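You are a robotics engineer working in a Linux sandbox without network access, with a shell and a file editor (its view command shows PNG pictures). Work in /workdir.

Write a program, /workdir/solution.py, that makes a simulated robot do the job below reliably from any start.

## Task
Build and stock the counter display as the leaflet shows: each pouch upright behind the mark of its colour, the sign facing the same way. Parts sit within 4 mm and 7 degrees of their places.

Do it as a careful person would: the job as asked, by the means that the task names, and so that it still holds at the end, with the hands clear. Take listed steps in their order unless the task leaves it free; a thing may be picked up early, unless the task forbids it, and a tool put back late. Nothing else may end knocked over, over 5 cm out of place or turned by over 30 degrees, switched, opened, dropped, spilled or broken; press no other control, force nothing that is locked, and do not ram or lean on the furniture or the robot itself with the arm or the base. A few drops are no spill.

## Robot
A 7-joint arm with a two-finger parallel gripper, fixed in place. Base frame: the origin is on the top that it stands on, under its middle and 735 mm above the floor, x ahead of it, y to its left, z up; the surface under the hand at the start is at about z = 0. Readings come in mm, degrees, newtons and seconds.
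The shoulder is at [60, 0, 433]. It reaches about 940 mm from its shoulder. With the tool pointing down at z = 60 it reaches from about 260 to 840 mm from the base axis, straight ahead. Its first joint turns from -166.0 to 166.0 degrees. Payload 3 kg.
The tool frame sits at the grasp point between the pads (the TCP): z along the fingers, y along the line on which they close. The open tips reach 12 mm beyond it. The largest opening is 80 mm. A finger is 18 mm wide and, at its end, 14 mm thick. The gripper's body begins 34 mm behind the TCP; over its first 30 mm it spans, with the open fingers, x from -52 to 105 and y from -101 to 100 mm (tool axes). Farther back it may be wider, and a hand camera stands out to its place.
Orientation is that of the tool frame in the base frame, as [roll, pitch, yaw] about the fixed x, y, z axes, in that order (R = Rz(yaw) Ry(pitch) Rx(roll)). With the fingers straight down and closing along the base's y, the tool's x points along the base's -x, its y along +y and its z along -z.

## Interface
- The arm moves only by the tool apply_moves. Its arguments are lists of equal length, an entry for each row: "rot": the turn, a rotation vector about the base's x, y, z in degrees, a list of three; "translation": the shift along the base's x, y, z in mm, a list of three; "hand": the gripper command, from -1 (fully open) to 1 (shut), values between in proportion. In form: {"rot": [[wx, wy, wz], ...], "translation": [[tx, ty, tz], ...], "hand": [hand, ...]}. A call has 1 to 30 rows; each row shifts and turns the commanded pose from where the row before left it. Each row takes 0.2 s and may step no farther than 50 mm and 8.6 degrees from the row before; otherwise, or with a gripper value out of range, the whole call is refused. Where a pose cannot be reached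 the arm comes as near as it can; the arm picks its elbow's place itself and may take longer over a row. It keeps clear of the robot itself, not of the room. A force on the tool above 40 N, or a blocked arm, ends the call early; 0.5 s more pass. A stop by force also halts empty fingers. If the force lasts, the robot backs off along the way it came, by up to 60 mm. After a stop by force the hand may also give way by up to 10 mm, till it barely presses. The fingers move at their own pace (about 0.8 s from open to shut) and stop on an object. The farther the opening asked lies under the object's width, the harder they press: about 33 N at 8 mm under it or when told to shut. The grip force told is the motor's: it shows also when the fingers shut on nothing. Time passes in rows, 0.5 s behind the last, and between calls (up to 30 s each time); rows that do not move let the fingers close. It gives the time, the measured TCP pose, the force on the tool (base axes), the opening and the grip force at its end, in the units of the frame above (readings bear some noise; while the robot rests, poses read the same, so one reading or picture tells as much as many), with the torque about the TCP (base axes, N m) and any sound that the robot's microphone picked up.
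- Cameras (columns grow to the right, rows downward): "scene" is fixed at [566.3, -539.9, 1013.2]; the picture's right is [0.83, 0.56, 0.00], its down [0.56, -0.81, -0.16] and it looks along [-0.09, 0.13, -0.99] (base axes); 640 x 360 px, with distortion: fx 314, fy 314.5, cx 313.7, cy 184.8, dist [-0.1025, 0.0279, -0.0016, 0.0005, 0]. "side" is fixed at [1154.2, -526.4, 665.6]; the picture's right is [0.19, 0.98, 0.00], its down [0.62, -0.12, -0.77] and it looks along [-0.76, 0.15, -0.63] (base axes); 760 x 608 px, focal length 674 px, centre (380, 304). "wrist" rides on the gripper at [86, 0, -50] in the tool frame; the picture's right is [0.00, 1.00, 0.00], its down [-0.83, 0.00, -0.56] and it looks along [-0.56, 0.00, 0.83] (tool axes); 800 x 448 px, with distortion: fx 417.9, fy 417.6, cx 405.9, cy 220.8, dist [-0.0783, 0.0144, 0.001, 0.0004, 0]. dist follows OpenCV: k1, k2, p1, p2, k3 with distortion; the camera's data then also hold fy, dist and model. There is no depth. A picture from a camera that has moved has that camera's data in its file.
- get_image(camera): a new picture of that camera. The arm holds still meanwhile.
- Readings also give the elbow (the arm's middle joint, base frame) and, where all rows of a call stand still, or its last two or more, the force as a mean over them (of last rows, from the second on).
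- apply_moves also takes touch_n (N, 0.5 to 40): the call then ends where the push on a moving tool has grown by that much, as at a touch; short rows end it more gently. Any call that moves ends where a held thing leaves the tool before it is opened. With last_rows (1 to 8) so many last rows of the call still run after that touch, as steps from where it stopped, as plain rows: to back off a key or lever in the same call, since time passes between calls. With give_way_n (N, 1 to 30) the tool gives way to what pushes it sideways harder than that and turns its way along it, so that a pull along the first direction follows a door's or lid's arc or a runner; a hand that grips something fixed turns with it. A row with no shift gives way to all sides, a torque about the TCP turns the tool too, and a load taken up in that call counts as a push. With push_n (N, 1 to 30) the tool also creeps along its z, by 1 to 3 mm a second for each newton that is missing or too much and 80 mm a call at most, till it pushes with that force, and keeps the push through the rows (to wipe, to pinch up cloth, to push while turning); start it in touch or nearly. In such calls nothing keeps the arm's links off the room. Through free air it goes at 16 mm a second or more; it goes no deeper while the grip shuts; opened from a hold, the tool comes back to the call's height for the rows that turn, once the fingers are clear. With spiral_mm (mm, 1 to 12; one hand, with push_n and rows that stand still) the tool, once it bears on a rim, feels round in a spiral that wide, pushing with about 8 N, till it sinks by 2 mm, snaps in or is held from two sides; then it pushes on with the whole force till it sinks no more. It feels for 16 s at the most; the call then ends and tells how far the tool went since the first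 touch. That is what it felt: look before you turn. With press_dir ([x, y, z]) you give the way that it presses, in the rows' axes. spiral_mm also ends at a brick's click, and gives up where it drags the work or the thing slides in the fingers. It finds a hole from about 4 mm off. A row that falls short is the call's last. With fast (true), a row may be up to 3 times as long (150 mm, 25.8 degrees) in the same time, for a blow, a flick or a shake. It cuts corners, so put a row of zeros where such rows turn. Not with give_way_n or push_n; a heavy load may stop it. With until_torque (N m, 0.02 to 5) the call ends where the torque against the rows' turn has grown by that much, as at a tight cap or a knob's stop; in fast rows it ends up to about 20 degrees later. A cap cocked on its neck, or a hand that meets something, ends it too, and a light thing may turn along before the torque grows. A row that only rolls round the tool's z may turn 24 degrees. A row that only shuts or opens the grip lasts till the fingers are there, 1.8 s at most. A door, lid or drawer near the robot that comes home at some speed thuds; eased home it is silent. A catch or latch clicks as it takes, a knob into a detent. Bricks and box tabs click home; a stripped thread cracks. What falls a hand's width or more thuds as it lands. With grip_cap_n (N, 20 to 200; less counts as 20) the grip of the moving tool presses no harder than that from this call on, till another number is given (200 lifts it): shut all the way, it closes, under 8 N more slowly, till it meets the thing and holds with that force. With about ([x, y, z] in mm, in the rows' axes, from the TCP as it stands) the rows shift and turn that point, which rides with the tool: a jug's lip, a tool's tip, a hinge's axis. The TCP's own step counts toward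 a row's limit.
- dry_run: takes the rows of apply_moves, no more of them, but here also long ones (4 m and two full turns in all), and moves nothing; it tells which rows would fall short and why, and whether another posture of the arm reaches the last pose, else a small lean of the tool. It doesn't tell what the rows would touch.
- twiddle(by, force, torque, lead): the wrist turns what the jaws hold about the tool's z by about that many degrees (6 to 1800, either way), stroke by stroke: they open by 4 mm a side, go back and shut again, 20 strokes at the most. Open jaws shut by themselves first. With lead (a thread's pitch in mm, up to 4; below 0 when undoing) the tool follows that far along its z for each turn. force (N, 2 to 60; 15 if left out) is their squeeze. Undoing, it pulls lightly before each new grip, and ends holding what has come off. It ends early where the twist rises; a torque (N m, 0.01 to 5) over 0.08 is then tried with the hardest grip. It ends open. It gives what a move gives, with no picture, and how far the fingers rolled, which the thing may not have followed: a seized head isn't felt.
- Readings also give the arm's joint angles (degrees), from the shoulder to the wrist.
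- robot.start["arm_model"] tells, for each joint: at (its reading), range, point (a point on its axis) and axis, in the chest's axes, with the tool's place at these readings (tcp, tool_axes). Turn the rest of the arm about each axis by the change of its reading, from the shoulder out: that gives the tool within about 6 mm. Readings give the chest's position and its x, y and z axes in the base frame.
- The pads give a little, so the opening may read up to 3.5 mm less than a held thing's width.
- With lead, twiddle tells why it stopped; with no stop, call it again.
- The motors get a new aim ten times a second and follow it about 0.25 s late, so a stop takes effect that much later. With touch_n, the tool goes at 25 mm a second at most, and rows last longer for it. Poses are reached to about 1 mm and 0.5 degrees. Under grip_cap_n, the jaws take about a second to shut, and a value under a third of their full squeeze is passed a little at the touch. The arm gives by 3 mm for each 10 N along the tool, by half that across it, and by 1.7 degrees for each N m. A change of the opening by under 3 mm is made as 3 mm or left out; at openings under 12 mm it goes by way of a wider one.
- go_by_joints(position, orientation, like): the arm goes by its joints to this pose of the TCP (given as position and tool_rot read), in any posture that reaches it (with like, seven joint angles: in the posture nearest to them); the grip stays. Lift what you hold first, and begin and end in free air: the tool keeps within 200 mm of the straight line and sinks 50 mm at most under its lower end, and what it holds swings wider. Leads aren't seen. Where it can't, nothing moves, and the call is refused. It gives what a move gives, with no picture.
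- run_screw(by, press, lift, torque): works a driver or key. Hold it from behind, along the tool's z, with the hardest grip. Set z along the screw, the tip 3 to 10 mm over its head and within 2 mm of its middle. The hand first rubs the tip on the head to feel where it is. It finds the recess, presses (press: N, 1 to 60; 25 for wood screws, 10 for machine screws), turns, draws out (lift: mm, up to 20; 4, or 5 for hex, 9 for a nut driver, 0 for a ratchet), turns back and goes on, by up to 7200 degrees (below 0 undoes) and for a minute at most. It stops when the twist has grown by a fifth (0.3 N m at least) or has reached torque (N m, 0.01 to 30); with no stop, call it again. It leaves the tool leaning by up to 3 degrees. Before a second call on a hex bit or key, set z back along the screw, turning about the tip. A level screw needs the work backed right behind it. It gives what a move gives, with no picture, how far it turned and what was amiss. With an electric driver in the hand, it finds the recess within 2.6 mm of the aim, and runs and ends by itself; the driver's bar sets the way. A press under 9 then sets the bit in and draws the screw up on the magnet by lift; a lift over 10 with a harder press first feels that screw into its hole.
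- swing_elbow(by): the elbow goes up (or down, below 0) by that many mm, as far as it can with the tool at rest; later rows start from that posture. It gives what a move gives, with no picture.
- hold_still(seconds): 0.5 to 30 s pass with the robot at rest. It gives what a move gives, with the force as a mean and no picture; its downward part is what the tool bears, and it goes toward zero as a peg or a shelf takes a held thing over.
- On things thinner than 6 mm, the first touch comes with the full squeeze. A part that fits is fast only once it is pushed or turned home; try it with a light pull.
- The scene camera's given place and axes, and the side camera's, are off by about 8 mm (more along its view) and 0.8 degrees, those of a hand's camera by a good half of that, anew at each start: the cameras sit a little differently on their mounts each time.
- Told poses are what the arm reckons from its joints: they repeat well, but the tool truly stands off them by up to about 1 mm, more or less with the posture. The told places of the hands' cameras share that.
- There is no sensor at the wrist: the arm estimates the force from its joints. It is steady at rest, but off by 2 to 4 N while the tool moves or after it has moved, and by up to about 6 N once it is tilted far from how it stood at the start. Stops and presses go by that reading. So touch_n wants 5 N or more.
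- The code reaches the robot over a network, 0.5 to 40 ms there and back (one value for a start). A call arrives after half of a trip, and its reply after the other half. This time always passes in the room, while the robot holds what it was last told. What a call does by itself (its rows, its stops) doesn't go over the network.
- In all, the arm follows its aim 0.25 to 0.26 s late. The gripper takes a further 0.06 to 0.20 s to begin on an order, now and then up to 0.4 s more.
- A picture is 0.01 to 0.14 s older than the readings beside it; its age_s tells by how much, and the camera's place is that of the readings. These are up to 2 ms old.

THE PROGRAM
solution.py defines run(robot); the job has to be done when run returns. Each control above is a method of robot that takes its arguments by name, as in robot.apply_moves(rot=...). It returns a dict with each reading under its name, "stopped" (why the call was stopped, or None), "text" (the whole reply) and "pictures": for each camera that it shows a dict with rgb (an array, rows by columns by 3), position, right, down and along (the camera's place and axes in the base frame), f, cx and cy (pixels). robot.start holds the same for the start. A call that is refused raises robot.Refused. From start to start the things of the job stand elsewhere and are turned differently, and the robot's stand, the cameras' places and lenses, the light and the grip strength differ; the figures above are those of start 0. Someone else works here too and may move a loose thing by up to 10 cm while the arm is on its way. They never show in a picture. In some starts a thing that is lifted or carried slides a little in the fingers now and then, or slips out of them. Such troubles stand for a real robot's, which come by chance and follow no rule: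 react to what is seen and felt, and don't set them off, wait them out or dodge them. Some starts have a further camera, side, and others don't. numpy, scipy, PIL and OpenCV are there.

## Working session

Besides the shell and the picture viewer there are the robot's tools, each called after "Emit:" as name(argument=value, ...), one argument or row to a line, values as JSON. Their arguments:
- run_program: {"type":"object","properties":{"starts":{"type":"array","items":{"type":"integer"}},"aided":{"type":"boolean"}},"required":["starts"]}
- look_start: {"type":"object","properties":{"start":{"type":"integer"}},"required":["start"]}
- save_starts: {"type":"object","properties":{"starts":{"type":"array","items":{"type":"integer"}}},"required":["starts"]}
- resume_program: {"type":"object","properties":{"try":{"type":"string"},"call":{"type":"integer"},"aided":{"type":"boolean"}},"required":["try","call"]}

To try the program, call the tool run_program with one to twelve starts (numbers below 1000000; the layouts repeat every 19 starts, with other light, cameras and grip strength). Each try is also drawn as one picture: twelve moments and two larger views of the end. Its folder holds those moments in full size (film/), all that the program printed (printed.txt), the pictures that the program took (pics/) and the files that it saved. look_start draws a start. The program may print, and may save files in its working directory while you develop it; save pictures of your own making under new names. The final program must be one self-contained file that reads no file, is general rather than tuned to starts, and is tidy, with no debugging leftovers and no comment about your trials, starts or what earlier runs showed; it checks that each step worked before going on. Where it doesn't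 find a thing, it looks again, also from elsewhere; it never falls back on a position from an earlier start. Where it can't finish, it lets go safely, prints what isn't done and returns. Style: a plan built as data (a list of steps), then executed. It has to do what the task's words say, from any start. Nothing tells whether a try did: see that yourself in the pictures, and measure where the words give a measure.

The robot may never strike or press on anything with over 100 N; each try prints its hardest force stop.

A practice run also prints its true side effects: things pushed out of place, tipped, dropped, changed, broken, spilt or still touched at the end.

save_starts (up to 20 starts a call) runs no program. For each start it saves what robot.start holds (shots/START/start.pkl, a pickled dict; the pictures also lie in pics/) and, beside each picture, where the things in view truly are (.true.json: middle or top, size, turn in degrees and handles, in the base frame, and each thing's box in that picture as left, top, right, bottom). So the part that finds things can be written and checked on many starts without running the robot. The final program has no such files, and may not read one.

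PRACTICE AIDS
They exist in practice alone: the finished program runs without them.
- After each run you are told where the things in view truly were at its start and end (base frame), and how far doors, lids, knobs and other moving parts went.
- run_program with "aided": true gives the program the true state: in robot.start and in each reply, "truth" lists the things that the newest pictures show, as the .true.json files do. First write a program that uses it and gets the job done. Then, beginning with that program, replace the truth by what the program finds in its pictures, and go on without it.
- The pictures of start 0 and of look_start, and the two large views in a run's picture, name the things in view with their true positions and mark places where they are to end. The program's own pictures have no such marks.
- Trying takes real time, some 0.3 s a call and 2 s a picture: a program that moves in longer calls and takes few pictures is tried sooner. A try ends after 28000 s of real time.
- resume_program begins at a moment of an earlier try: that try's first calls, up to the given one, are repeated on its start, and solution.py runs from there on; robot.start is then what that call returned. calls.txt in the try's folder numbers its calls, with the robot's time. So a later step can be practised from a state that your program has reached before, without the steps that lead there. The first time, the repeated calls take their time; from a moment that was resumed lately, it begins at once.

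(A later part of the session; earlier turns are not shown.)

```bash
cd /workdir; cat dev/hooks.py; cat dev/shots.py
```

```text
# ================================================================ development hooks
import pickle, time, sys, traceback
np.set_printoptions(precision=2, suppress=True, linewidth=170)
SHOTS, TRUTH, CTX = [], {}, {}
import builtins
_LOG = []


def print(*a, **k):
    _LOG.append(' '.join(str(x) for x in a))
    if sys._getframe(1).f_code.co_name in SPEAK:
        builtins.print(*a)


_KINDS = {'display base': BASE, 'display side': SIDE, 'blue step block': STEP, 'pink rail': RAIL, 'yellow sign board': SIGN, 'chilli pouch': POUCH, 'lime pouch': POUCH, 'cheese pouch': POUCH}
_COL = {'chilli pouch': ('red',) * 3, 'lime pouch': ('green',) * 3, 'cheese pouch': ('yellow',) * 3}


class Spy:
    def __init__(self, robot):
        self._r, self.start, self.Refused, self.n = robot, robot.start, robot.Refused, 0

    def __getattr__(self, name):
        def call(**k):
            self.n += 1
            r = getattr(self._r, name)(**k)
            if name == 'get_image':
                CTX['pic'] = r['pictures'][k['camera']]
                CTX['truth'] = r.get('truth')
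            elif name != 'hold_still' and (r.get('stopped') or 'ound' in r['text'] or 'short' in r['text'] or VERBOSE):
                print(f"  [{self.n}] {name} t={r['time']} p={r['position']} F={r['wrist_force']} o={r['opening']} j={np.round(r['joint angles']).astype(int).tolist()} stop={str(r['stopped'])[:60]}",
                      [l for l in r['text'].split('\n') if 'ound' in l or 'short' in l])
            return r
        return call


def _events(job, view, truth):
    known = TRUTH.setdefault('known', [])
    held = None
    if job.held is not None and view.tool is not None:
        want = apply(view.tool @ inv(job.grip), job.held.shape.middle)
        cands = [t for t in truth if _KINDS.get(t['name']) is job.held.kind]
        held = min(cands, key=lambda t: np.linalg.norm(want - t['centre']), default=None)
        if held is None:
            print('    EVENT held thing not in view', view.number)
        else:
            off = (view.tool @ inv(job.grip))[:3, :3].T @ (held['centre'] - want)
            line = f"held {held['name']} v{view.number} off {off} tilt {held['tilt']} o={view.opening}"
            (event if np.linalg.norm(off) > 4 else print)('    ' + line)
    for t in truth:
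        if t is held or 'yaw' not in t or 'tilt' not in t:
            continue
        same = [k for k in known if k['name'] == t['name']]
        if not any(np.linalg.norm(np.subtract(k['centre'], t['centre'])) < 2.5 and abs(wrap(k['yaw'] - t['yaw'])) < 2.5 and abs(k['tilt'] - t['tilt']) < 3 for k in same):
            placed = [x for x in job.things if x.step and _KINDS.get(t['name']) is x.kind and np.linalg.norm(x.middle - t['centre']) < 3.5 and t['tilt'] < 4]
            if TRUTH.get('begun') and not placed:
                near = min(same, key=lambda k: np.linalg.norm(np.subtract(k['centre'], t['centre'])), default=None)
                if near:
                    event(f"    moved v{view.number} call {job.arm.robot.n} {t['name']} {t['centre']} yaw {t['yaw']} tilt {t['tilt']} from {near['centre']} yaw {near['yaw']}")
            known.append(t)
    TRUTH['begun'] = True


def event(*a):
    TRUTH['events'] = TRUTH.get('events', 0) + 1
    _LOG.append('EVENT ' + ' '.join(map(str, a)))
    if TRUTH['events'] <= SAY_EVENTS:
        builtins.print(*a)


def _keep(view, cam):
    job = CTX['job']
    pic = dict(CTX['pic']); pic['rgb'] = cv2.imencode('.jpg', np.ascontiguousarray(pic['rgb'][..., ::-1]), [cv2.IMWRITE_JPEG_QUALITY, 97, cv2.IMWRITE_JPEG_SAMPLING_FACTOR, cv2.IMWRITE_JPEG_SAMPLING_FACTOR_444])[1]
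    stack = [f.name for f in traceback.extract_stack() if f.name not in ('look', '_look', '_keep', 'wrapped', '_overview', '<listcomp>')][-3:]
    SHOTS.append(dict(pic=pic, cam=cam, call=job.arm.robot.n, tool=view.tool, opening=view.opening, mount=job.arm.mount, stack=stack, truth=CTX['truth'],
                      things=[(t.kind.name, t.pose, t.colours, t.step and t.step.name) for t in job.things],
                      held=job.held and (job.held.kind.name, job.grip, job.held.colours)))
    view.number = len(SHOTS) - 1
    _events(job, view, CTX['truth'] or [])
    return view


_look0, _over0, _fit0 = Arm.look, Arm.overview, fit_edges
Arm.look = lambda self: _keep(_look0(self), 'wrist')
Arm.overview = lambda self: _keep(_over0(self), 'scene')


def fit_edges(views, shape, place, doubt, others=(), pivot=None):
    f = _fit0(views, shape, place, doubt, others, pivot)
    who = sys._getframe(1).f_code.co_name.replace('<genexpr>', 'measure_grip')
    if who in LOGFITS:
        piv = shift(*shape.middle) if pivot is None else pivot
        name = [k.name for k in _KINDS.values() if k.shape is shape]
        print(f"    fit {who} {name[:1]} v{[getattr(v, 'number', -1) for v in views]} d={difference(place @ piv, f.pose @ piv)} s={f.support:.2f} n={f.count:.0f} ends={f.ends:.2f}")
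    return f


_lead0, _cal0 = next_lead, calibrate


def next_lead(hints, visited):
    r = _lead0(hints, visited)
    print('    lead', r, 'of', [(round(float(w), 2), *np.round(p[:2]).astype(int).tolist()) for w, p in sorted(hints, key=lambda h: -h[0])[:5]])
    return r


def calibrate(*a):
    r = _cal0(*a)
    print('    mount', difference(np.eye(4), r[0]), 'quality %.2f' % r[2], 'views', len(a[0]), 'base', difference(np.eye(4), r[1]))
    return r


def _traced(name):
    f = getattr(Job, name)

    def wrapped(self, *a, **k):
        t = time.process_time()
        print(f"[{self.arm.robot.n}] t={self.arm.reading['time']} {name}", *[x.name for x in a if isinstance(x, Step)])
        r = f(self, *a, **k)
        if name in ('spot_standing', 'spot_fallen', 'survey'):
            print('    missing', {k.name + ' ' + c[0]: n for (k, c), n in self.missing().items()}, 'cpu %.1f' % (time.process_time() - t),
                  [(x.kind.name, x.middle.round().tolist(), round(tilt_of(x.pose))) for x in self.things if x.astray])
        if name == 'find_leaflet':
            print('    leaflet', [(x.pose[:2, 3].round().tolist(), round(yaw_of(x.pose))) for x in self.things if x.kind is LEAFLET], 'cpu %.1f' % (time.process_time() - t))
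        if name == 'set_down':
            x = self.things[-1]; print('    set down at', x.middle, 'tilt %.1f' % tilt_of(x.pose), 'cpu %.1f' % (time.process_time() - t))
        if name == 'select' and r:
            g = r[1]; print('    grasp', g.grip[:3, 3], 'z', g.grip[:3, 2], 'x', g.grip[:3, 0], 'lean', g.lean, 'cost %.1f' % g.cost, 'at', r[0].pose[:3, 3], 'seat', g.seat is not None and g.seat[:3, 3], 'width', g.width, 'cpu %.1f' % (time.process_time() - t))
        return r
    setattr(Job, name, wrapped)


for _n in TRACED:
    _traced(_n)


def run(robot):
    t = time.process_time()
    job = CTX['job'] = Job(Spy(robot))
    try:
        job.run()
    except Exception:
        print(traceback.format_exc()[-250:])
    if job.base:
        print('   base', np.round(job.base.pose[:2, 3], 1), '%.1f' % yaw_of(job.base.pose), 'marks', job.base.colours)
    print('END calls', job.arm.robot.n, 'pics', len(SHOTS), 'time', job.arm.reading['time'], 'cpu %.0f' % (time.process_time() - t))
    open('log.txt', 'w').write('\n'.join(_LOG) + '\n')
    pickle.dump(SHOTS, open('shots.pkl', 'wb'))
"""python3 dev/shots.py RUN cols scale overlay(0/1) n n n ... -> /tmp/v.png"""
import sys; sys.path.insert(0,'/workdir/dev')
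from lib import *
BYNAME={k.name:k for k in [*KINDS.values(),LEAFLET]}
def shots(run):
    r,_,st=str(run).partition('/'); d=glob.glob(f'/workdir/runs/{int(r):03d}_start{st or "*"}')[0]
    S=pickle.load(open(d+'/shots.pkl','rb'))
    ref=next(s for s in S if s['cam']=='wrist' and np.abs(s['mount']-np.eye(4)).max()>0)
    base=[t for t in things_of(ref) if t.kind is BASE][0]
    tint=counter_tint([view_of(s,ref['mount']) for s in S[2:8] if s['cam']=='wrist'],base)
    for s in S: s['tint']=tint
    return S
def view_of(s,mount=None):
    p=dict(s['pic']); p['rgb']=np.ascontiguousarray(cv2.imdecode(p['rgb'],1)[...,::-1]); v=View(p)
    v.tool,v.opening,v.counter_tint=s['tool'],s['opening'],s.get('tint')
    if s['cam']=='wrist': v.eye=v.told@(s['mount'] if mount is None else mount)
    return v
def things_of(s):
    return [Thing(BYNAME[n],p,(c,)*3 if isinstance(c,str) else c,st and [x for x in PLAN if x.name==st][0]) for n,p,c,st in s['things']]
def held_of(s):
    return s['held'] and Thing(BYNAME[s['held'][0]],s['tool']@inv(s['held'][1]),s['held'][2])
def tile(ims,cols):
    h=max(i.shape[0] for i in ims); w=max(i.shape[1] for i in ims)
    ims=[np.pad(i,((0,h-i.shape[0]),(0,w-i.shape[1]),(0,0))) for i in ims]
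    while len(ims)%cols: ims.append(ims[0]*0)
    return np.vstack([np.hstack(ims[i:i+cols]) for i in range(0,len(ims),cols)])
if __name__=='__main__':
    S=shots(sys.argv[1]); cols=int(sys.argv[2]); sc=float(sys.argv[3]); ims=[]
    if len(sys.argv)==5:
        for i,s in enumerate(S): print(i,s['call'],s['cam'],s['stack'],s['held'] and s['held'][0])
        sys.exit()
    for n in map(int,sys.argv[5:]):
        s=S[n]; v=view_of(s); im=cv2.resize(np.ascontiguousarray(v.rgb[...,::-1]),None,fx=sc,fy=sc,interpolation=cv2.INTER_CUBIC if sc>1 else cv2.INTER_AREA)
        if sys.argv[4]=='1':
            T=things_of(s)+([held_of(s)] if s['held'] else [])
            for t in T: im=draw(v,[(t.shape,t.pose)],im,sc,[o for o in T if o is not t])
        cv2.putText(im,str(n),(4,18),0,.6,(255,255,255),2); ims.append(im)
    cv2.imwrite('/tmp/v.png',tile(ims,cols))
```

```bash
cd /workdir; sed -n 722,822p runs/035_start32/log.txt | cut -c1-260
```

```text
[1131] t=2190.1 take sign
    fit fit ['sign'] v[247, 248] d=[-0.09  0.06  0.79  0.05 -0.01 -0.  ] s=0.92 n=496 ends=0.86
    fit fit ['sign'] v[249] d=[ 0.    0.01  0.33 -0.01  0.06 -0.01] s=0.98 n=88 ends=0.00
    held yellow sign board v250 off [-1.08 -0.34 -0.5 ] tilt 0 o=5.6
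    fit measure_grip ['sign'] v[250] d=[-0.    0.64 -0.35  0.02  0.04  0.47] s=1.00 n=38 ends=0.00
[1153] t=2226.1 seat sign
  [1154] apply_moves t=2227.7 p=[143.4, -361.9, 160.3] F=[0.6, 0.7, -2.6] o=0.0 j=[-76, 10, -1, 160, 0, 10, -78] stop=stopped in row 4: the held thing left the tool; the commande []
Setback: a move was stopped: stopped in row 4: the held thing left the tool; the commanded pose is now the measured one
[1155] t=2228.8 survey
EVENT     moved v251 call 1159 yellow sign board [152.0, -333.0, 25.0] yaw 2.0 tilt 81 from [143.0, -363.0, 40.0] yaw 2.0
    fit spot_display ['base'] v[251] d=[ 0.23 -0.46  0.01  0.04 -0.04 -0.19] s=0.94 n=127 ends=0.87
    fit spot_display ['base'] v[251] d=[ 4.53 10.01 -0.1  -0.03 -0.01 -0.39] s=0.34 n=77 ends=0.20
    fit spot_display ['base'] v[251] d=[-1.81 -4.73  0.94  0.05  0.05 -3.01] s=0.22 n=136 ends=0.33
    fit spot_display ['base'] v[251] d=[ 0.13 -3.71 -8.3   0.16  0.44 -0.29] s=0.42 n=82 ends=0.40
    fit spot_display ['base'] v[251] d=[ 0.26 -0.47  0.13  0.06 -0.06 -0.01] s=0.92 n=128 ends=0.84
    fit fit ['base'] v[252, 253] d=[-0.19  0.44 -0.07 -0.06 -0.05 -0.  ] s=0.90 n=332 ends=0.83
    lead [ 143.4 -361.9    0. ] of [(0.7, 143, -362)]
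[1178] t=2262.9 spot_standing
    missing {'sign yellow': 1} cpu 3.9 []
[1178] t=2262.9 spot_fallen
    missing {} cpu 11.0 [('sign', [153.0, -333.0, 26.0], 81)]
[1178] t=2262.9 find_leaflet
    fit leaflet_in [] v[251, 252, 253, 254, 255, 256] d=[ 4.07 -0.44  0.8   0.09 -0.91 -2.89] s=0.71 n=555 ends=0.33
    leaflet [([521.0, -124.0], -11)] cpu 3.1
    missing {} cpu 21.9 [('sign', [153.0, -333.0, 26.0], 81)]
[1178] t=2262.9 review
    fit fit ['base'] v[257, 258, 259] d=[-0.16 -0.4  -0.76 -0.47 -0.05  0.  ] s=0.87 n=404 ends=0.79
    fit fit ['base'] v[257] d=[ 1.5   0.14 -0.   -0.    0.01  0.01] s=0.70 n=153 ends=0.41
    fit fit ['base'] v[258] d=[-0.   -0.13 -0.15  0.   -0.    0.02] s=0.90 n=137 ends=0.98
    fit fit ['base'] v[259] d=[ 0.12  0.51 -0.54  0.    0.   -0.  ] s=0.99 n=143 ends=0.86
    fit judge ['rail'] v[257, 258, 259] d=[-1.5   0.01 -0.3  -0.02 -0.23  0.02] s=0.88 n=273 ends=0.43
    fit judge ['rail'] v[257, 258, 259] d=[-1.57  0.26 -0.94  0.1  -0.4  -0.03] s=0.90 n=325 ends=0.57
    fit judge ['rail'] v[257, 258, 259] d=[ 0.49  0.34 -0.32  0.05  0.03 -0.31] s=0.88 n=448 ends=0.38
    fit judge ['pouch'] v[257, 258, 259] d=[-0.37 -0.1   0.18  0.    0.04 -0.82] s=0.73 n=98 ends=0.64
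    fit judge ['pouch'] v[257, 258, 259] d=[ 0.91  0.11  0.48 -0.04  0.03 -0.92] s=0.52 n=95 ends=0.43
    fit judge ['pouch'] v[257, 258, 259] d=[ 0.07  0.48  0.45  0.01  0.07 -0.88] s=0.65 n=98 ends=0.84
    fit judge ['pouch'] v[257, 258, 259] d=[ 0.94 -0.22 -0.12 -0.08  0.01 -0.05] s=0.58 n=83 ends=0.50
    fit judge ['pouch'] v[257, 258, 259] d=[ 0.05 -0.8   0.02 -0.02  0.01 -0.14] s=0.30 n=83 ends=0.21
    fit judge ['pouch'] v[257, 258, 259] d=[0.8  0.15 0.23 0.03 0.02 0.14] s=0.32 n=86 ends=0.62
[1187] t=2298.4 inspect
    fit fit ['base'] v[260, 261] d=[ 0.31  0.56 -0.34  0.07  0.   -0.07] s=0.94 n=339 ends=0.83
    fit fit ['base'] v[260] d=[ 0.31 -0.24  0.18 -0.01 -0.01  0.02] s=0.96 n=215 ends=0.88
    fit fit ['base'] v[261] d=[-0.01  0.03 -0.47  0.   -0.    0.01] s=0.97 n=119 ends=0.96
    fit judge ['rail'] v[260, 261] d=[-0.1  -0.11  0.41  0.29 -0.06  0.17] s=0.97 n=297 ends=0.76
[1196] t=2318.6 inspect
    fit fit ['base'] v[262, 263] d=[-0.27 -0.31 -0.52 -0.22  0.01  0.04] s=0.96 n=200 ends=0.96
    fit fit ['base'] v[262] d=[-0.03 -0.13 -0.17 -0.    0.   -0.01] s=0.94 n=114 ends=0.96
    fit fit ['base'] v[263] d=[-0.    0.26 -0.36  0.01  0.01  0.01] s=0.98 n=131 ends=0.85
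    fit judge ['rail'] v[262, 263] d=[-0.96  0.43 -0.12  0.01 -0.09 -0.23] s=0.94 n=294 ends=0.63
[1204] t=2329.0 inspect
    fit fit ['base'] v[264, 265] d=[-0.04 -0.03  0.01  0.22  0.02  0.08] s=0.96 n=246 ends=0.96
    fit fit ['base'] v[264] d=[-0.   -0.24 -0.19  0.    0.   -0.03] s=0.97 n=113 ends=0.90
    fit fit ['base'] v[265] d=[ 0.07  0.07 -0.22  0.   -0.   -0.04] s=0.95 n=133 ends=0.92
    fit judge ['pouch'] v[264, 265] d=[-0.26  0.08  0.36  0.11  0.05 -0.  ] s=0.54 n=77 ends=0.48
[1214] t=2348.3 select sign
    grasp [35.  0. 34.] z [-0.34  0.94 -0.  ] x [-0.94 -0.34  0.  ] lean 0.0 cost 5.7 at [ 154.28 -366.51   20.41] seat False width 68.0 cpu 1.5
[1214] t=2348.3 take sign
    fit fit ['sign'] v[266, 267, 268] d=[ 0.01  0.2  -0.03  0.43  0.07 -0.24] s=0.85 n=395 ends=0.76
  [1235] apply_moves t=2389.0 p=[190.0, -333.1, 29.2] F=[-1.0, -0.3, 1.2] o=79.7 j=[-58, 37, -8, 142, -30, 20, -38] stop=stopped in row 8: the force on the tool changed by as much a []
Setback: the fingers did not get the sign
[1237] t=2391.8 survey
EVENT     moved v269 call 1241 yellow sign board [394.0, -454.0, 352.0] yaw 62.0 tilt 90 from [143.0, -363.0, 40.0] yaw 2.0
    fit spot_display ['base'] v[269] d=[-4.43 -2.96  8.05 -0.05  0.44  0.96] s=0.40 n=152 ends=0.44
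    fit spot_display ['base'] v[269] d=[-19.15  -3.19   4.73   0.52   0.8    1.11] s=0.48 n=150 ends=0.46
    fit spot_display ['base'] v[269] d=[  5.83 -17.79   0.06  -0.2    0.44   4.29] s=0.45 n=76 ends=0.36
    fit spot_display ['base'] v[269] d=[-8.1   4.69  0.23  0.01 -0.01  5.25] s=0.38 n=215 ends=0.51
    fit spot_display ['base'] v[269] d=[ 1.73 16.84 10.42 -0.25  0.05 -1.4 ] s=0.20 n=41 ends=0.19
    lead [ 478.57 -342.62   11.15] of [(0.46, 465, -419), (0.46, 510, -319), (0.46, 410, -394), (0.45, 455, -294), (0.31, 490, -309)]
EVENT     moved v271 call 1245 yellow sign board [529.0, -253.0, 351.0] yaw -119.0 tilt 90 from [394.0, -454.0, 352.0] yaw 62.0
    fit spot_display ['base'] v[271] d=[-21.65  -3.29   5.75  -0.49  -0.37   0.82] s=0.39 n=133 ends=0.39
    fit spot_display ['base'] v[271] d=[-14.67  -1.21   4.51   0.2   -0.44  -0.09] s=0.44 n=139 ends=0.49
    fit spot_display ['base'] v[271] d=[-15.28   6.35   1.89   0.02  -0.22   1.86] s=0.32 n=235 ends=0.36
    fit spot_display ['base'] v[271] d=[ 3.23  1.03  0.39 -0.16  0.42 -2.06] s=0.40 n=155 ends=0.46
    fit spot_display ['base'] v[271] d=[ 9.31 -4.8  16.61 -0.22 -0.2  -3.1 ] s=0.40 n=127 ends=0.37
    lead [ 373.8  -331.26   10.56] of [(0.68, 460, -294), (0.67, 415, -394), (0.51, 465, -419), (0.5, 510, -319), (0.5, 405, -264)]
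EVENT     moved v273 call 1249 yellow sign board [426.0, -420.0, 350.0] yaw 120.0 tilt 90 from [394.0, -454.0, 352.0] yaw 62.0
EVENT     moved v273 call 1249 display parts tray [144.0, -362.0, 13.0] yaw 3.0 tilt 0 from [142.0, -358.0, 13.0] yaw 2.0
    fit spot_display ['base'] v[273] d=[ -2.13 -11.16   5.39   0.28   0.04   0.  ] s=0.44 n=95 ends=0.29
    fit spot_display ['base'] v[273] d=[ 4.65  3.38 -2.56 -1.18  0.67 -4.87] s=0.34 n=148 ends=0.27
    fit spot_display ['base'] v[273] d=[-3.64  8.68 -7.18  0.26 -1.08  3.73] s=0.34 n=186 ends=0.39
    fit spot_display ['base'] v[273] d=[  0.51  -8.45 -19.1    0.59  -0.13  -2.35] s=0.32 n=169 ends=0.23
    fit spot_display ['base'] v[273] d=[-6.92 12.13 -3.29  0.04 -0.27 -0.57] s=0.37 n=89 ends=0.38
    lead [ 488.18 -524.34    7.75] of [(0.42, 415, -394), (0.42, 460, -294), (0.42, 515, -319), (0.42, 465, -419), (0.3, 505, -504)]
EVENT     moved v275 call 1253 yellow sign board [385.0, -526.0, 347.0] yaw 0.0 tilt 90 from [394.0, -454.0, 352.0] yaw 62.0
    fit spot_display ['base'] v[275] d=[-18.14  -3.92   1.59   0.24   0.32   1.84] s=0.34 n=136 ends=0.33
    fit spot_display ['base'] v[275] d=[-6.65 -7.15  6.42 -0.04  0.65  4.71] s=0.33 n=155 ends=0.25
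    fit spot_display ['base'] v[275] d=[-18.01  -8.41  10.8    0.14   0.92   3.37] s=0.43 n=162 ends=0.49
    fit spot_display ['base'] v[275] d=[-6.09 -1.71 14.5  -0.68  0.29  0.23] s=0.38 n=159 ends=0.26
    fit spot_display ['base'] v[275] d=[ 3.26  9.28 10.47 -0.23  0.31 -0.39] s=0.37 n=61 ends=0.42
    lead [ 412.67 -573.05    7.42] of [(0.32, 415, -469), (0.31, 525, -494), (0.24, 390, -469), (0.24, 390, -469), (0.24, 440, -479)]
EVENT     moved v277 call 1257 yellow sign board [463.0, -483.0, 347.0] yaw -120.0 tilt 90 from [426.0, -420.0, 350.0] yaw 120.0
    fit spot_display ['base'] v[277] d=[ -7.45   1.53 -11.4    0.13  -0.42   2.53] s=0.43 n=148 ends=0.44
    fit spot_display ['base'] v[277] d=[-20.44  -1.47  -1.17   0.72   0.83   3.37] s=0.42 n=148 ends=0.47
    fit spot_display ['base'] v[277] d=[  2.05   3.35 -10.39   0.02  -0.05  -2.44] s=0.34 n=140 ends=0.38
    fit spot_display ['base'] v[277] d=[-11.26  13.99 -13.63   0.41  -0.79  -0.73] s=0.33 n=239 ends=0.35
    fit spot_display ['base'] v[277] d=[ 0.28 -4.42 -5.57  0.12 -0.03 -2.76] s=0.46 n=115 ends=0.60
Setback: the base is not to be found
[1257] t=2436.2 survey
    fit spot_display ['base'] v[278] d=[ 1.53  3.84 -1.69  0.43 -0.32  0.4 ] s=0.42 n=159 ends=0.38
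    fit spot_display ['base'] v[278] d=[ 6.18 -6.81 26.54  0.52 -0.18  1.94] s=0.39 n=129 ends=0.34
    fit spot_display ['base'] v[278] d=[-23.73  -0.35  -3.91  -0.24  -0.27   1.38] s=0.41 n=128 ends=0.37
```

```bash
cd /workdir; cat src/30_arm.py
```

```text
# ---------------------------------------------------------------- the arm

class Trouble(Exception):
    """Something went otherwise than planned; the step is begun anew."""


class Kinematics:
    """The arm's chain, for choosing postures with the elbow up and the joints off their stops."""

    def __init__(self, start):
        model = start['arm_model']
        axes, origin = np.array(start['chest axes'], float).T, np.array(start['chest position'], float)
        self.at = np.array(model['at'], float)
        self.low, self.high = np.array(model['range'], float).T
        self.points = np.array(model['point']) @ axes.T + origin
        self.axes = np.array([unit(axes @ axis) for axis in model['axis']])
        self.tool = pose(axes @ np.array(model['tool_axes']).T, axes @ model['tcp'] + origin)
        self.shoulder = self.points[0]

    def bearing(self, places):
        away = np.asarray(places)[..., :2] - self.shoulder[:2]
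        return np.degrees(np.arctan2(away[..., 1], away[..., 0]))

    def forward(self, joints):
        """Tool poses, and each joint's point and axis, for rows of joint angles."""
        chain = np.tile(np.eye(4), (len(joints), 1, 1))
        points, axes = [], []
        for point, axis, angle in zip(self.points, self.axes, np.radians(joints - self.at).T):
            points.append(chain[:, :3, :3] @ point + chain[:, :3, 3])
            axes.append(chain[:, :3, :3] @ axis)
            twist = np.zeros((4, 4))
            twist[:3, :3], twist[:3, 3] = np.cross(np.eye(3), axis), np.cross(point, axis)
            chain = chain @ (np.eye(4) + np.multiply.outer(np.sin(angle), twist)
                             + np.multiply.outer(1 - np.cos(angle), twist @ twist))
        return chain @ self.tool, np.stack(points, 1), np.stack(axes, 1)

    def solve(self, poses, seeds=None):
        """Joint angles for each tool pose, and how strained each posture is (inf if out of reach)."""
        poses = np.asarray(poses)
        if seeds is not None:
            return self.descend(poses, np.array(seeds, float))
        bearing = self.bearing(poses[:, :3, 3])
        heading = np.degrees(np.arctan2(poses[:, 1, 1], poses[:, 0, 1])) - 90
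        middle = (self.low[6] + self.high[6]) / 2
        seeds = np.tile([0., 25, 0, 115, 0, 40, 0], (len(poses), 1))
        seeds[:, 0], seeds[:, 6] = bearing, middle + wrap(bearing - heading - middle)
        joints, strain = self.descend(poses, seeds.copy())
        hard = np.flatnonzero((strain > 5) & (joints[:, 3] > 100))
        for swing in (-30, 30) if len(hard) else ():
            other, other_strain = self.descend(poses[hard], seeds[hard] + [-swing, 0, swing, 0, 0, 0, 0])
            better = other_strain < strain[hard]
            joints[hard[better]], strain[hard[better]] = other[better], other_strain[better]
        return joints, strain

    def descend(self, poses, joints):
        upright = np.array([0, 0, 1, 0, 0, 0, 0])
        margin = np.array([12, 12, 12, 6, 12, 8, 14])
        for count in range(28):
            tools, points, axes = self.forward(joints)
            turn = Rotation.from_matrix(poses[:, :3, :3] @ tools[:, :3, :3].transpose(0, 2, 1)).as_rotvec()
            error = np.hstack([poses[:, :3, 3] - tools[:, :3, 3], 300 * turn])
            jacobian = np.radians(np.concatenate([np.cross(axes, tools[:, None, :3, 3] - points), 300 * axes], 2))
            over = joints - np.clip(joints, self.low + margin, self.high - margin)
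            ease = 0.01 if count < 23 else 0.0
            damping = 0.02 + ease * (60 * (over != 0) + upright)
            normal = jacobian @ jacobian.transpose(0, 2, 1) + damping[:, :, None] * np.eye(7)
            pull = (jacobian @ error[:, :, None])[:, :, 0] - ease * (60 * over + upright * joints)
            step = np.linalg.solve(normal, pull[:, :, None])[:, :, 0]
            joints += step * np.minimum(1, 20 / (np.abs(step).max(1, keepdims=True) + 1e-9))
        slack = np.minimum(joints - self.low, self.high - joints)
        out = np.radians(self.bearing(poses[:, :3, 3]))
        elbow = points[:, 3] - self.shoulder
        aside = np.abs(elbow[:, 1] * np.cos(out) - elbow[:, 0] * np.sin(out))
        behind = np.maximum(0, -elbow[:, 0] * np.cos(out) - elbow[:, 1] * np.sin(out))
        strain = (aside / 80) ** 2 + (behind / 70) ** 2 + (np.maximum(0, 55 - joints[:, 3]) / 10) ** 2
        strain += (np.maximum(0, np.abs(joints[:, 4]) - 55) / 30) ** 2
        strain += 6 * (np.maximum(0, 1 - slack / (2 * margin)) ** 2).sum(1)
        reached = (np.linalg.norm(error, axis=1) < 0.5) & (slack.min(1) > 1.5) & (joints[:, 3] > 32)
        natural = (aside < 160) & (behind < 130) & (np.abs(joints[:, 4]) < 115)
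        return joints, np.where(reached & natural, strain, np.inf)


def between(start, end, share):
    turn = Rotation.from_matrix(end[:3, :3] @ start[:3, :3].T).as_rotvec() * share
    return pose(Rotation.from_rotvec(turn).as_matrix() @ start[:3, :3], start[:3, 3] + share * (end - start)[:3, 3])


def gap(start, end):
    """The distance and the angle between two poses."""
    step = difference(start, end)
    return np.linalg.norm(step[:3]), np.linalg.norm(step[3:])


class Arm:
    """The robot's controls, with the commanded pose (aim) and the measured one (tool) kept up to date."""

    def __init__(self, robot):
        self.robot = robot
        self.kinematics = Kinematics(robot.start)
        self.note(robot.start)
        self.aim = self.tool
        self.asked_opening = min(self.opening, 80.0)
        self.told_mount = inv(self.tool) @ View(robot.start['pictures']['wrist']).told
        self.mount = np.eye(4)
        self.counter_tint = None

    def note(self, reading):
        self.reading = reading
        self.tool = pose(Rotation.from_euler('xyz', reading['tool_rot'], degrees=True).as_matrix(), reading['position'])
        self.joints = np.array(reading['joint angles'], float)
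        self.opening = reading['opening']
        stopped = reading['stopped'] or ('a pose is out of reach' if 'out of reach' in reading['text'] else None)
        if stopped:
            self.aim = self.tool
        return stopped

    def arrival(self):
        """None if the tool has come to its aim."""
        length, angle = gap(self.aim, self.tool)
        return None if length < 6 and angle < 4 else 'the arm fell short'

    def glide(self, *goals, pace=30.0, **options):
        """Straight moves through the goals at pace mm a row.  Returns why they were stopped, or None."""
        rows = []
        for goal in goals:
            length, angle = gap(self.aim, goal)
            count = max(1, math.ceil(length / pace), math.ceil(angle / min(8.0, pace / 2)))
            turn = Rotation.from_matrix(goal[:3, :3] @ self.aim[:3, :3].T).as_rotvec(degrees=True)
            rows += [((turn / count).tolist(), ((goal - self.aim)[:3, 3] / count).tolist())] * count
            self.aim = goal
        for first in range(0, len(rows), 30):
            turns, shifts = map(list, zip(*rows[first:first + 30]))
            hand = [1 - self.asked_opening / 40] * len(turns)
            stopped = self.note(self.robot.apply_moves(rot=turns, translation=shifts, hand=hand, **options))
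            if stopped:
                return stopped
        return self.arrival()

    def swing(self, goal, joints, splits=2):
        """A move by joints to a chosen posture, in parts if need be.  Returns why it was stopped, or None."""
        angles = Rotation.from_matrix(goal[:3, :3]).as_euler('xyz', degrees=True)
        try:
            reading = self.robot.go_by_joints(position=goal[:3, 3].tolist(), orientation=angles.tolist(),
                                              like=joints.tolist())
        except self.robot.Refused as refusal:
            halfway = (self.joints + joints) / 2
            via = self.kinematics.forward(halfway[None])[0][0]
            via[2, 3] = max(via[2, 3], min(self.aim[2, 3], goal[2, 3]))
            if not splits:
                return str(refusal)
            return self.swing(via, halfway, splits - 1) or self.swing(goal, joints, splits - 1)
        self.aim = goal
        return self.note(reading) or self.arrival()

    def trim(self, goal, lead=(0, 0, 0), keen=(0, 0, 0)):
        """Brings a point in the tool's frame to its place at the goal, most exactly in the direction keen.

        The joints move in small jerks, so that may take some tries; they stick too much for a finer turn.
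        It gives up where something holds the tool back.
        """
        for _ in range(12):
            miss = apply(goal, lead) - apply(self.tool, lead)
            if gap(self.tool, goal)[1] > 0.6:
                stopped = self.glide(goal @ inv(self.tool) @ self.aim)
            elif np.linalg.norm(miss * (1, 1, 0.6)) > 0.7 or abs(miss @ keen) > 0.2:
                stopped = self.glide(shift(*0.6 * miss) @ self.aim)
            else:
                return
            if stopped or gap(self.aim, self.tool)[0] > 3.5:
                return

    def grip(self, opening):
        self.asked_opening = float(opening)
        return self.glide(self.aim)

    def rest(self, seconds=0.5):
        self.note(self.robot.hold_still(seconds=seconds))

    def look(self):
        """A picture from the hand camera, taken at rest."""
        self.rest()
        view = View(self.robot.get_image(camera='wrist')['pictures']['wrist'])
        view.eye = view.told @ self.mount
        view.tool, view.opening, view.counter_tint = self.tool, self.opening, self.counter_tint
        return view

    def overview(self):
        return View(self.robot.get_image(camera='scene')['pictures']['scene'])
```

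```bash
cd /workdir; python3 dev/shots.py 35/32 3 0.6 1 266 267 268 269 271 273; sed -n 781,783p runs/035_start32/log.txt; grep -n -E "^ *12(3[3-9]) " runs/035_start32/calls.txt | cut -c1-400; tail -30 runs/035_start32/log.txt | cut -c1-200
```

```text
Setback: the fingers did not get the sign
[1237] t=2391.8 survey
EVENT     moved v269 call 1241 yellow sign board [394.0, -454.0, 352.0] yaw 62.0 tilt 90 from [143.0, -363.0, 40.0] yaw 2.0
1233:1233 2386.6 s apply_moves
1234:1234 2389.0 s apply_moves
1235:1235 2390.4 s apply_moves
1236:1236 2391.8 s apply_moves
1237:1237 2395.3 s apply_moves
1238:1238 2397.3 s go_by_joints
1239:1239 2398.4 s hold_still
    fit spot_display ['base'] v[442] d=[-1.94  1.9  15.59 -0.27 -0.23  1.13] s=0.29 n=106 ends=0.31
    fit spot_display ['base'] v[442] d=[ 0.88  6.55 -6.28 -0.42  0.48 15.71] s=0.50 n=154 ends=0.15
    fit spot_display ['base'] v[442] d=[ 0.65 -0.49  0.68  0.02  0.08 -0.05] s=0.89 n=128 ends=0.82
    fit fit ['base'] v[443, 444] d=[-0.32  0.35  0.01 -0.05 -0.06  0.01] s=0.91 n=334 ends=0.83
    lead [ 189.7 -332.4    0. ] of [(0.7, 190, -332)]
[1669] t=3340.3 spot_standing
    missing {'sign yellow': 1} cpu 4.9 []
[1669] t=3340.3 spot_fallen
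    missing {} cpu 9.9 [('sign', [314.0, -447.0, 12.0], 91)]
[1669] t=3340.3 find_leaflet
    fit leaflet_in [] v[442, 443, 444, 445, 446, 447] d=[ 3.22  0.91  1.28  0.27 -0.35  0.07] s=0.72 n=556 ends=0.39
    leaflet [([531.0, -126.0], -11)] cpu 3.2
    missing {} cpu 21.2 [('sign', [314.0, -447.0, 12.0], 91)]
[1669] t=3340.3 review
    fit fit ['base'] v[448, 449, 450] d=[-0.3  -0.11 -0.53 -0.05 -0.05 -0.03] s=0.89 n=363 ends=0.78
    fit fit ['base'] v[448] d=[ 0.26  0.07 -0.26 -0.    0.01  0.01] s=0.71 n=152 ends=0.43
    fit fit ['base'] v[449] d=[-0.11 -0.41 -0.53 -0.    0.   -0.  ] s=0.96 n=166 ends=0.98
    fit fit ['base'] v[450] d=[ 0.1   0.11 -0.34 -0.    0.    0.  ] s=0.97 n=100 ends=0.81
    fit judge ['rail'] v[448, 449, 450] d=[-0.25  0.26 -0.82 -0.18 -0.18  0.  ] s=0.89 n=264 ends=0.57
    fit judge ['rail'] v[448, 449, 450] d=[ 1.53  1.11 -0.29 -0.29  0.25  0.12] s=0.86 n=362 ends=0.69
    fit judge ['rail'] v[448, 449, 450] d=[ 1.24  0.75 -0.11  0.04  0.09  0.08] s=0.89 n=441 ends=0.75
    fit judge ['pouch'] v[448, 449, 450] d=[-0.61  0.07 -0.53 -0.08  0.11  0.39] s=0.72 n=97 ends=0.69
    fit judge ['pouch'] v[448, 449, 450] d=[-0.36  0.82  0.04 -0.05  0.01 -0.05] s=0.57 n=96 ends=0.46
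    fit judge ['pouch'] v[448, 449, 450] d=[-1.11 -0.16 -0.06  0.02  0.13  0.32] s=0.58 n=98 ends=0.57
    fit judge ['pouch'] v[448, 449, 450] d=[-0.76  3.15 -0.15  0.01 -0.04  0.88] s=0.67 n=82 ends=0.72
    fit judge ['pouch'] v[448, 449, 450] d=[ 1.    0.47  0.23 -0.04  0.04  0.21] s=0.32 n=84 ends=0.65
    fit judge ['pouch'] v[448, 449, 450] d=[-0.74 -0.01  0.07  0.05  0.    0.22] s=0.38 n=86 ends=0.59
Not done: sign
   base [ 441.8 -361.4] -28.2 marks ('green', 'yellow', 'red')
END calls 1678 pics 451 time 3376.0 cpu 916
```

View /tmp/v.png

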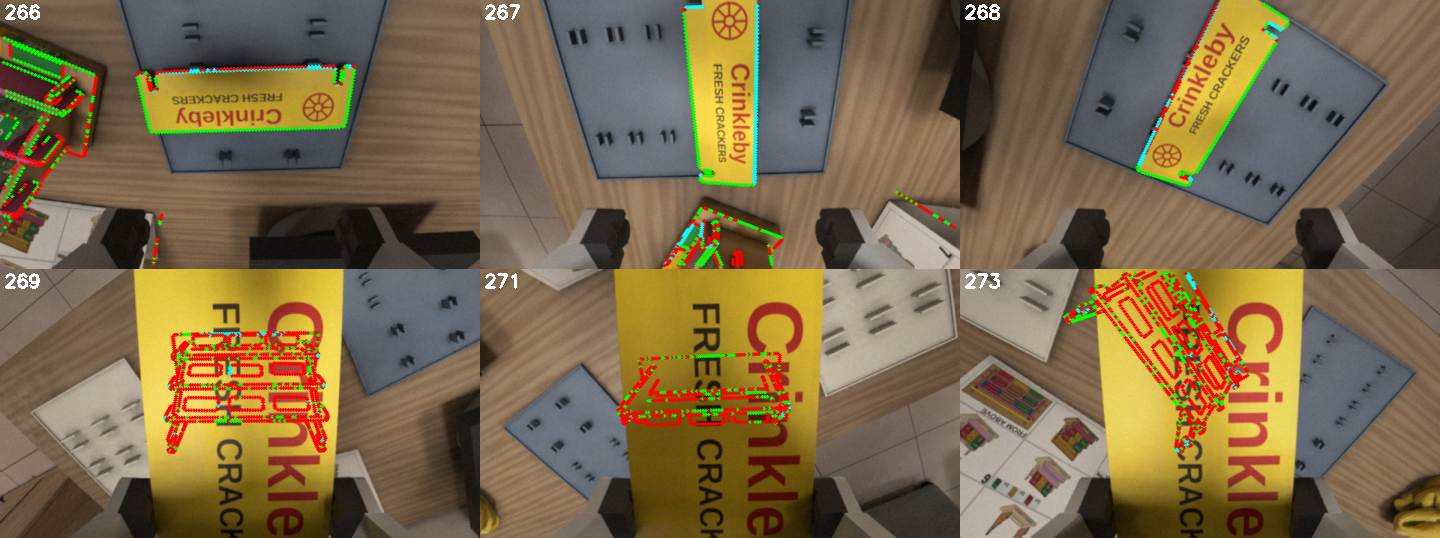

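```bash
cd /workdir; sed -n 48,165p runs/035_start11/log.txt | cut -c1-220
```

```text
[71] t=146.6 find_leaflet
    fit leaflet_in [] v[1, 2, 3, 4, 5, 6, 7, 9, 10, 11, 13, 14, 15, 17, 18, 19, 21, 22, 23] d=[1.24 9.62 0.5  1.47 0.14 2.1 ] s=0.53 n=1899 ends=0.43
    leaflet [([85.0, -364.0], 84)] cpu 6.1
    missing {} cpu 63.4 []
[71] t=146.6 select left side
[71] t=146.6 select left side
    grasp [  0.  42. 146.] z [-0. -0. -1.] x [ 0.  1. -0.] lean 0 cost 0.3 at [ 209.64 -552.14    6.61] seat [-95.2   0.   10. ] width 5.5 cpu 1.7
[71] t=146.6 take left side
    fit fit ['side'] v[24, 25] d=[-0.05 -0.47  0.47 -0.07 -0.09  0.08] s=0.85 n=405 ends=0.85
    fit fit ['side'] v[26] d=[-0.17 -0.36  0.36 -0.02 -0.37  0.49] s=0.86 n=88 ends=0.57
    held display side v27 off [ 0.51 -0.05  0.09] tilt 0 o=5.9
    fit measure_grip ['side'] v[27] d=[-0.76  1.13 -0.06  0.11 -0.24  0.02] s=0.96 n=74 ends=0.67
[92] t=187.3 seat left side
    held display side v28 off [-0.93  1.23 -0.21] tilt 0 o=5.9
    fit measure_grip ['side'] v[28] d=[-0.7  -0.26 -0.07 -0.1  -0.28 -0.01] s=0.99 n=74 ends=0.67
    fit fit ['base'] v[28] d=[ 0.29 -0.22 -0.05  0.1  -0.03  0.02] s=0.96 n=378 ends=0.99
    held display side v29 off [ 0.34  1.01 -0.56] tilt 0 o=5.9
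    fit measure_grip ['side'] v[29] d=[-0.32 -0.39 -0.11  0.02 -0.31 -0.01] s=0.88 n=90 ends=0.67
    fit fit ['base'] v[29] d=[-0.27 -0.45 -0.01  0.05 -0.22  0.03] s=0.93 n=437 ends=0.99
  [103] apply_moves t=202.3 p=[427.5, -269.9, 165.4] F=[0.7, 0.8, -0.4] o=5.9 j=[-36, 17, 0, 145, -1, 18, -137] stop=stopped in row 11: the force on the tool changed by as much  []
    held display side v30 off [ 0.68 -2.62  1.58] tilt 4 o=5.9
    fit measure_grip ['side'] v[30] d=[-0.33 -0.31 -0.    0.07 -0.06 -0.01] s=0.77 n=74 ends=0.00
    fit fit ['base'] v[30] d=[ 0.12  0.01 -0.18  0.02 -0.24  0.01] s=0.96 n=427 ends=0.99
  [110] apply_moves t=210.4 p=[427.0, -268.6, 161.7] F=[0.7, 1.6, 0.6] o=5.9 j=[-36, 17, 0, 145, 0, 18, -137] stop=stopped in row 13: the force on the tool changed by as much  []
EVENT     held display side v31 off [ 0.62 -5.37  4.27] tilt 6 o=5.9
    fit measure_grip ['side'] v[31] d=[-0.32 -0.46 -0.    0.04  0.02 -0.01] s=0.85 n=72 ends=0.00
    fit fit ['base'] v[31] d=[-0.09 -0.13 -0.26 -0.03 -0.28 -0.03] s=0.94 n=424 ends=0.99
  [125] apply_moves t=224.4 p=[427.9, -269.9, 158.8] F=[0.1, -1.2, 1.0] o=5.9 j=[-36, 18, 0, 145, -1, 18, -137] stop=stopped in row 14: the force on the tool changed by as much  []
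EVENT     held display side v32 off [ 0.72 -7.26  6.2 ] tilt 7 o=5.9
    fit measure_grip ['side'] v[32] d=[-0.48 -0.41 -0.    0.04 -0.08 -0.01] s=0.87 n=70 ends=0.00
    fit fit ['base'] v[32] d=[-0.31  0.53 -0.01 -0.01 -0.21 -0.18] s=0.96 n=424 ends=0.99
[127] t=225.4 release
[129] t=228.6 inspect
EVENT     moved v33 call 134 display side [417.0, -224.0, 101.0] yaw -169.0 tilt 9 from [209.0, -552.0, 90.0] yaw 87.0
    fit fit ['base'] v[33, 34] d=[ 0.06 -0.03 -0.22  0.03 -0.07 -0.04] s=0.95 n=458 ends=0.96
    fit fit ['base'] v[33] d=[-0.12 -0.03 -0.53 -0.   -0.01 -0.01] s=0.92 n=141 ends=0.83
    fit fit ['base'] v[34] d=[-0.05 -0.05 -0.06 -0.   -0.    0.01] s=0.97 n=316 ends=0.98
    fit judge ['side'] v[33, 34] d=[ 2.57 -2.35 -0.16 -4.09 -3.07  0.79] s=0.48 n=404 ends=0.53
    fit fit ['base'] v[33, 34, 35, 36, 37] d=[-0.14  0.08 -0.03 -0.06  0.01  0.02] s=0.96 n=1420 ends=0.98
    fit fit ['base'] v[33] d=[ 0.12 -0.1  -0.3  -0.   -0.01 -0.02] s=0.92 n=143 ends=0.83
    fit fit ['base'] v[34] d=[ 0.08 -0.09 -0.13  0.   -0.02 -0.01] s=0.96 n=318 ends=0.98
    fit fit ['base'] v[35] d=[-0.34  0.05  0.    0.03 -0.03 -0.01] s=0.95 n=331 ends=0.99
    fit fit ['base'] v[36] d=[-0.   -0.19 -0.29  0.01  0.   -0.02] s=0.91 n=136 ends=0.83
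    fit fit ['base'] v[37] d=[ 0.16  0.21 -0.29 -0.   -0.04 -0.03] s=0.98 n=513 ends=0.99
    fit judge ['side'] v[33, 34, 35, 36, 37] d=[-0.49 -4.91  7.5  -9.05 -0.35 -0.24] s=0.87 n=930 ends=0.90
Setback: the left side does not sit as it should
[154] t=265.3 select left side
[154] t=265.3 select left side
    grasp [  0.  42. 146.] z [ 0.  0. -1.] x [-0. -1. -0.] lean 0 cost 0.3 at [ 415.11 -210.18   18.89] seat [-95.2   0.   10. ] width 5.5 cpu 0.3
[154] t=265.3 take left side
    fit fit ['side'] v[38] d=[-0.    0.65 -0.05  0.06  0.03  0.06] s=0.87 n=93 ends=0.63
    held display side v39 off [0.44 0.   0.18] tilt 9 o=5.9
    fit measure_grip ['side'] v[39] d=[-0.05  0.85 -0.64 -0.09  0.2  -0.06] s=0.86 n=75 ends=0.68
[163] t=276.2 seat left side
    held display side v40 off [ 1.09  0.46 -0.74] tilt 0 o=5.9
    fit measure_grip ['side'] v[40] d=[-0.07  0.89 -0.77 -0.05  0.22  0.06] s=0.85 n=73 ends=0.81
    fit fit ['base'] v[40] d=[-0.19 -0.31 -0.28  0.01 -0.01  0.05] s=0.99 n=139 ends=0.98
    held display side v41 off [ 1.46  0.3  -0.99] tilt 0 o=5.9
    fit measure_grip ['side'] v[41] d=[-0.01  0.99 -0.37 -0.02  0.15  0.13] s=0.93 n=75 ends=0.74
    fit fit ['base'] v[41] d=[-0.22  0.37 -0.25 -0.04 -0.11 -0.09] s=0.99 n=286 ends=0.99
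  [179] apply_moves t=291.0 p=[429.0, -278.7, 169.9] F=[-0.4, -0.6, 1.1] o=5.9 j=[-33, 17, -4, 141, 9, 26, 34] stop=stopped in row 3: the force on the tool changed by as much a []
    held display side v42 off [ 1.21  0.68 -0.07] tilt 5 o=5.9
    fit measure_grip ['side'] v[42] d=[-0.05  1.06 -0.67 -0.1   0.18  0.09] s=0.93 n=72 ends=0.68
    fit fit ['base'] v[42] d=[-0.04  0.09 -0.07  0.02 -0.09  0.01] s=0.91 n=288 ends=0.99
  [185] apply_moves t=295.3 p=[429.3, -277.8, 170.1] F=[-0.6, -0.1, 1.0] o=5.9 j=[-33, 17, -4, 141, 9, 25, 34] stop=stopped in row 3: the force on the tool changed by as much a []
    held display side v43 off [ 1.61  0.45 -0.61] tilt 5 o=5.9
    fit measure_grip ['side'] v[43] d=[-0.01  0.66 -0.42 -0.05  0.09  0.06] s=0.95 n=76 ends=0.74
    fit fit ['base'] v[43] d=[ 0.35 -0.   -0.23 -0.   -0.14 -0.01] s=0.93 n=288 ends=0.99
  [196] apply_moves t=303.2 p=[427.7, -279.9, 169.9] F=[-0.6, 0.4, -0.1] o=5.9 j=[-34, 17, -3, 141, 10, 25, 33] stop=stopped in row 2: the force on the tool changed by as much a []
    held display side v44 off [ 0.88 -0.28 -0.39] tilt 5 o=5.9
    fit measure_grip ['side'] v[44] d=[ 0.08  0.98 -0.59 -0.1   0.22  0.01] s=0.93 n=75 ends=0.74
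    fit fit ['base'] v[44] d=[-0.18 -0.03 -0.24 -0.   -0.11 -0.01] s=0.91 n=284 ends=0.99
  [201] apply_moves t=306.8 p=[429.1, -278.6, 169.9] F=[-0.1, 0.5, 0.4] o=5.9 j=[-33, 17, -4, 141, 9, 25, 34] stop=stopped in row 2: the force on the tool changed by as much a []
    held display side v45 off [ 1.3   0.73 -0.26] tilt 5 o=5.9
    fit measure_grip ['side'] v[45] d=[-0.18  1.26 -0.6  -0.08  0.13  0.02] s=0.96 n=74 ends=0.74
    fit fit ['base'] v[45] d=[-0.18  0.28 -0.17 -0.   -0.11  0.02] s=0.91 n=285 ends=0.99
  [209] apply_moves t=312.9 p=[427.9, -278.2, 169.8] F=[-0.1, -0.2, 1.2] o=5.9 j=[-33, 17, -4, 142, 10, 25, 34] stop=stopped in row 4: the force on the tool changed by as much a []
    held display side v46 off [ 1.45  0.03 -0.4 ] tilt 5 o=5.9
    fit measure_grip ['side'] v[46] d=[-0.01  1.1  -0.62 -0.03  0.16  0.03] s=0.90 n=74 ends=0.74
    fit fit ['base'] v[46] d=[-0.07 -0.3  -0.18 -0.01 -0.11 -0.02] s=0.93 n=287 ends=0.99
Setback: the left side will not go in
[212] t=314.8 survey
    held display side v47 off [ 0.91  0.07 -0.35] tilt 20 o=5.9
    fit measure_grip ['side'] v[47] d=[-0.38  0.94 -0.02 -0.   -0.09  0.32] s=0.86 n=73 ends=0.54
    fit spot_display ['base'] v[47] d=[-0.04  0.87 -0.62  0.07  0.   -0.61] s=0.97 n=371 ends=0.99
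    fit spot_display ['base'] v[47] d=[-1.32 -0.6  -6.69 -0.8   0.66  3.48] s=0.34 n=213 ends=0.25
    fit spot_display ['base'] v[47] d=[-5.08  5.83  0.51  1.53  0.12  3.18] s=0.40 n=366 ends=0.45
    fit spot_display ['base'] v[47] d=[ 0.14  1.45  8.55 -0.09  0.53 -2.24] s=0.44 n=239 ends=0.31
    fit spot_display ['base'] v[47] d=[-0.05  0.87 -0.44  0.07  0.11  0.01] s=0.97 n=371 ends=0.99
    held display side v48 off [ 0.91 -0.15  0.49] tilt 20 o=5.9
    fit measure_grip ['side'] v[48] d=[-1.06 -0.26 -0.49 -0.03 -0.    0.09] s=0.92 n=69 ends=0.72
    held display side v49 off [-0.56 -1.4  -0.39] tilt 20 o=5.9
    fit measure_grip ['side'] v[49] d=[-1.1   1.14 -0.25 -0.01 -0.1   0.03] s=0.78 n=71 ends=0.47
    fit fit ['base'] v[48, 49] d=[ 0.41 -0.02  0.31  0.1   0.17 -0.04] s=0.77 n=777 ends=0.97
    missing {'side card': 1} cpu 3.1 []
[224] t=332.8 seat left side
    held display side v50 off [ 1.74 -0.7   0.55] tilt 0 o=5.9
    fit measure_grip ['side'] v[50] d=[-0.14  0.94 -0.4  -0.06  0.14  0.13] s=0.90 n=75 ends=0.74
    fit fit ['base'] v[50] d=[-0.11 -1.15 -0.51 -0.03  0.03  0.09] s=0.99 n=140 ends=0.98
    held display side v51 off [ 1.06 -0.16  0.14] tilt 0 o=5.9
    fit measure_grip ['side'] v[51] d=[ 0.2   0.92 -0.55 -0.05  0.21  0.14] s=0.96 n=75 ends=0.81
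    fit fit ['base'] v[51] d=[-0.12 -0.06 -0.22 -0.01 -0.08 -0.03] s=0.94 n=284 ends=0.97
  [236] apply_moves t=348.8 p=[427.5, -269.1, 155.6] F=[-0.7, 0.0, 0.8] o=5.9 j=[-33, 18, -2, 145, 2, 17, 41] stop=stopped in row 14: the force on the tool changed by as much  []
    held display side v52 off [ 1.02  0.36 -0.3 ] tilt 1 o=5.9
    fit measure_grip ['side'] v[52] d=[ 0.24  0.88 -0.78  0.01  0.23  0.09] s=0.91 n=74 ends=0.72
    fit fit ['base'] v[52] d=[-0.04  0.3  -0.2   0.01 -0.17 -0.06] s=0.92 n=259 ends=0.98
[238] t=349.8 release
[240] t=352.9 inspect
    fit fit ['base'] v[53, 54] d=[ 0.34 -0.19 -0.26 -0.03 -0.08  0.1 ] s=0.98 n=497 ends=0.97
    fit fit ['base'] v[53] d=[-0.1  -0.09 -0.57  0.01 -0.01 -0.01] s=0.99 n=172 ends=0.96
    fit fit ['base'] v[54] d=[-0.12  0.1   0.03  0.01  0.   -0.02] s=0.99 n=308 ends=0.99
    fit judge ['side'] v[53, 54] d=[ 0.06 -0.35  0.4  -0.09 -0.27 -0.19] s=0.91 n=385 ends=0.93
[250] t=364.5 select right side
[250] t=364.5 select right side
    grasp [  0.  42. 146.] z [-0. -0. -1.] x [ 0.  1. -0.] lean 0 cost 0.4 at [ 204.93 -642.32    6.48] seat [95.2  0.  10. ] width 5.5 cpu 0.3
[250] t=364.5 take right side
    fit fit ['side'] v[55, 56] d=[-0.84 -0.92  0.67  0.08 -0.08  0.07] s=0.91 n=412 ends=0.92
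    fit fit ['side'] v[57] d=[-0.13 -0.23  0.24 -0.   -0.3   0.23] s=0.95 n=89 ends=0.57
```

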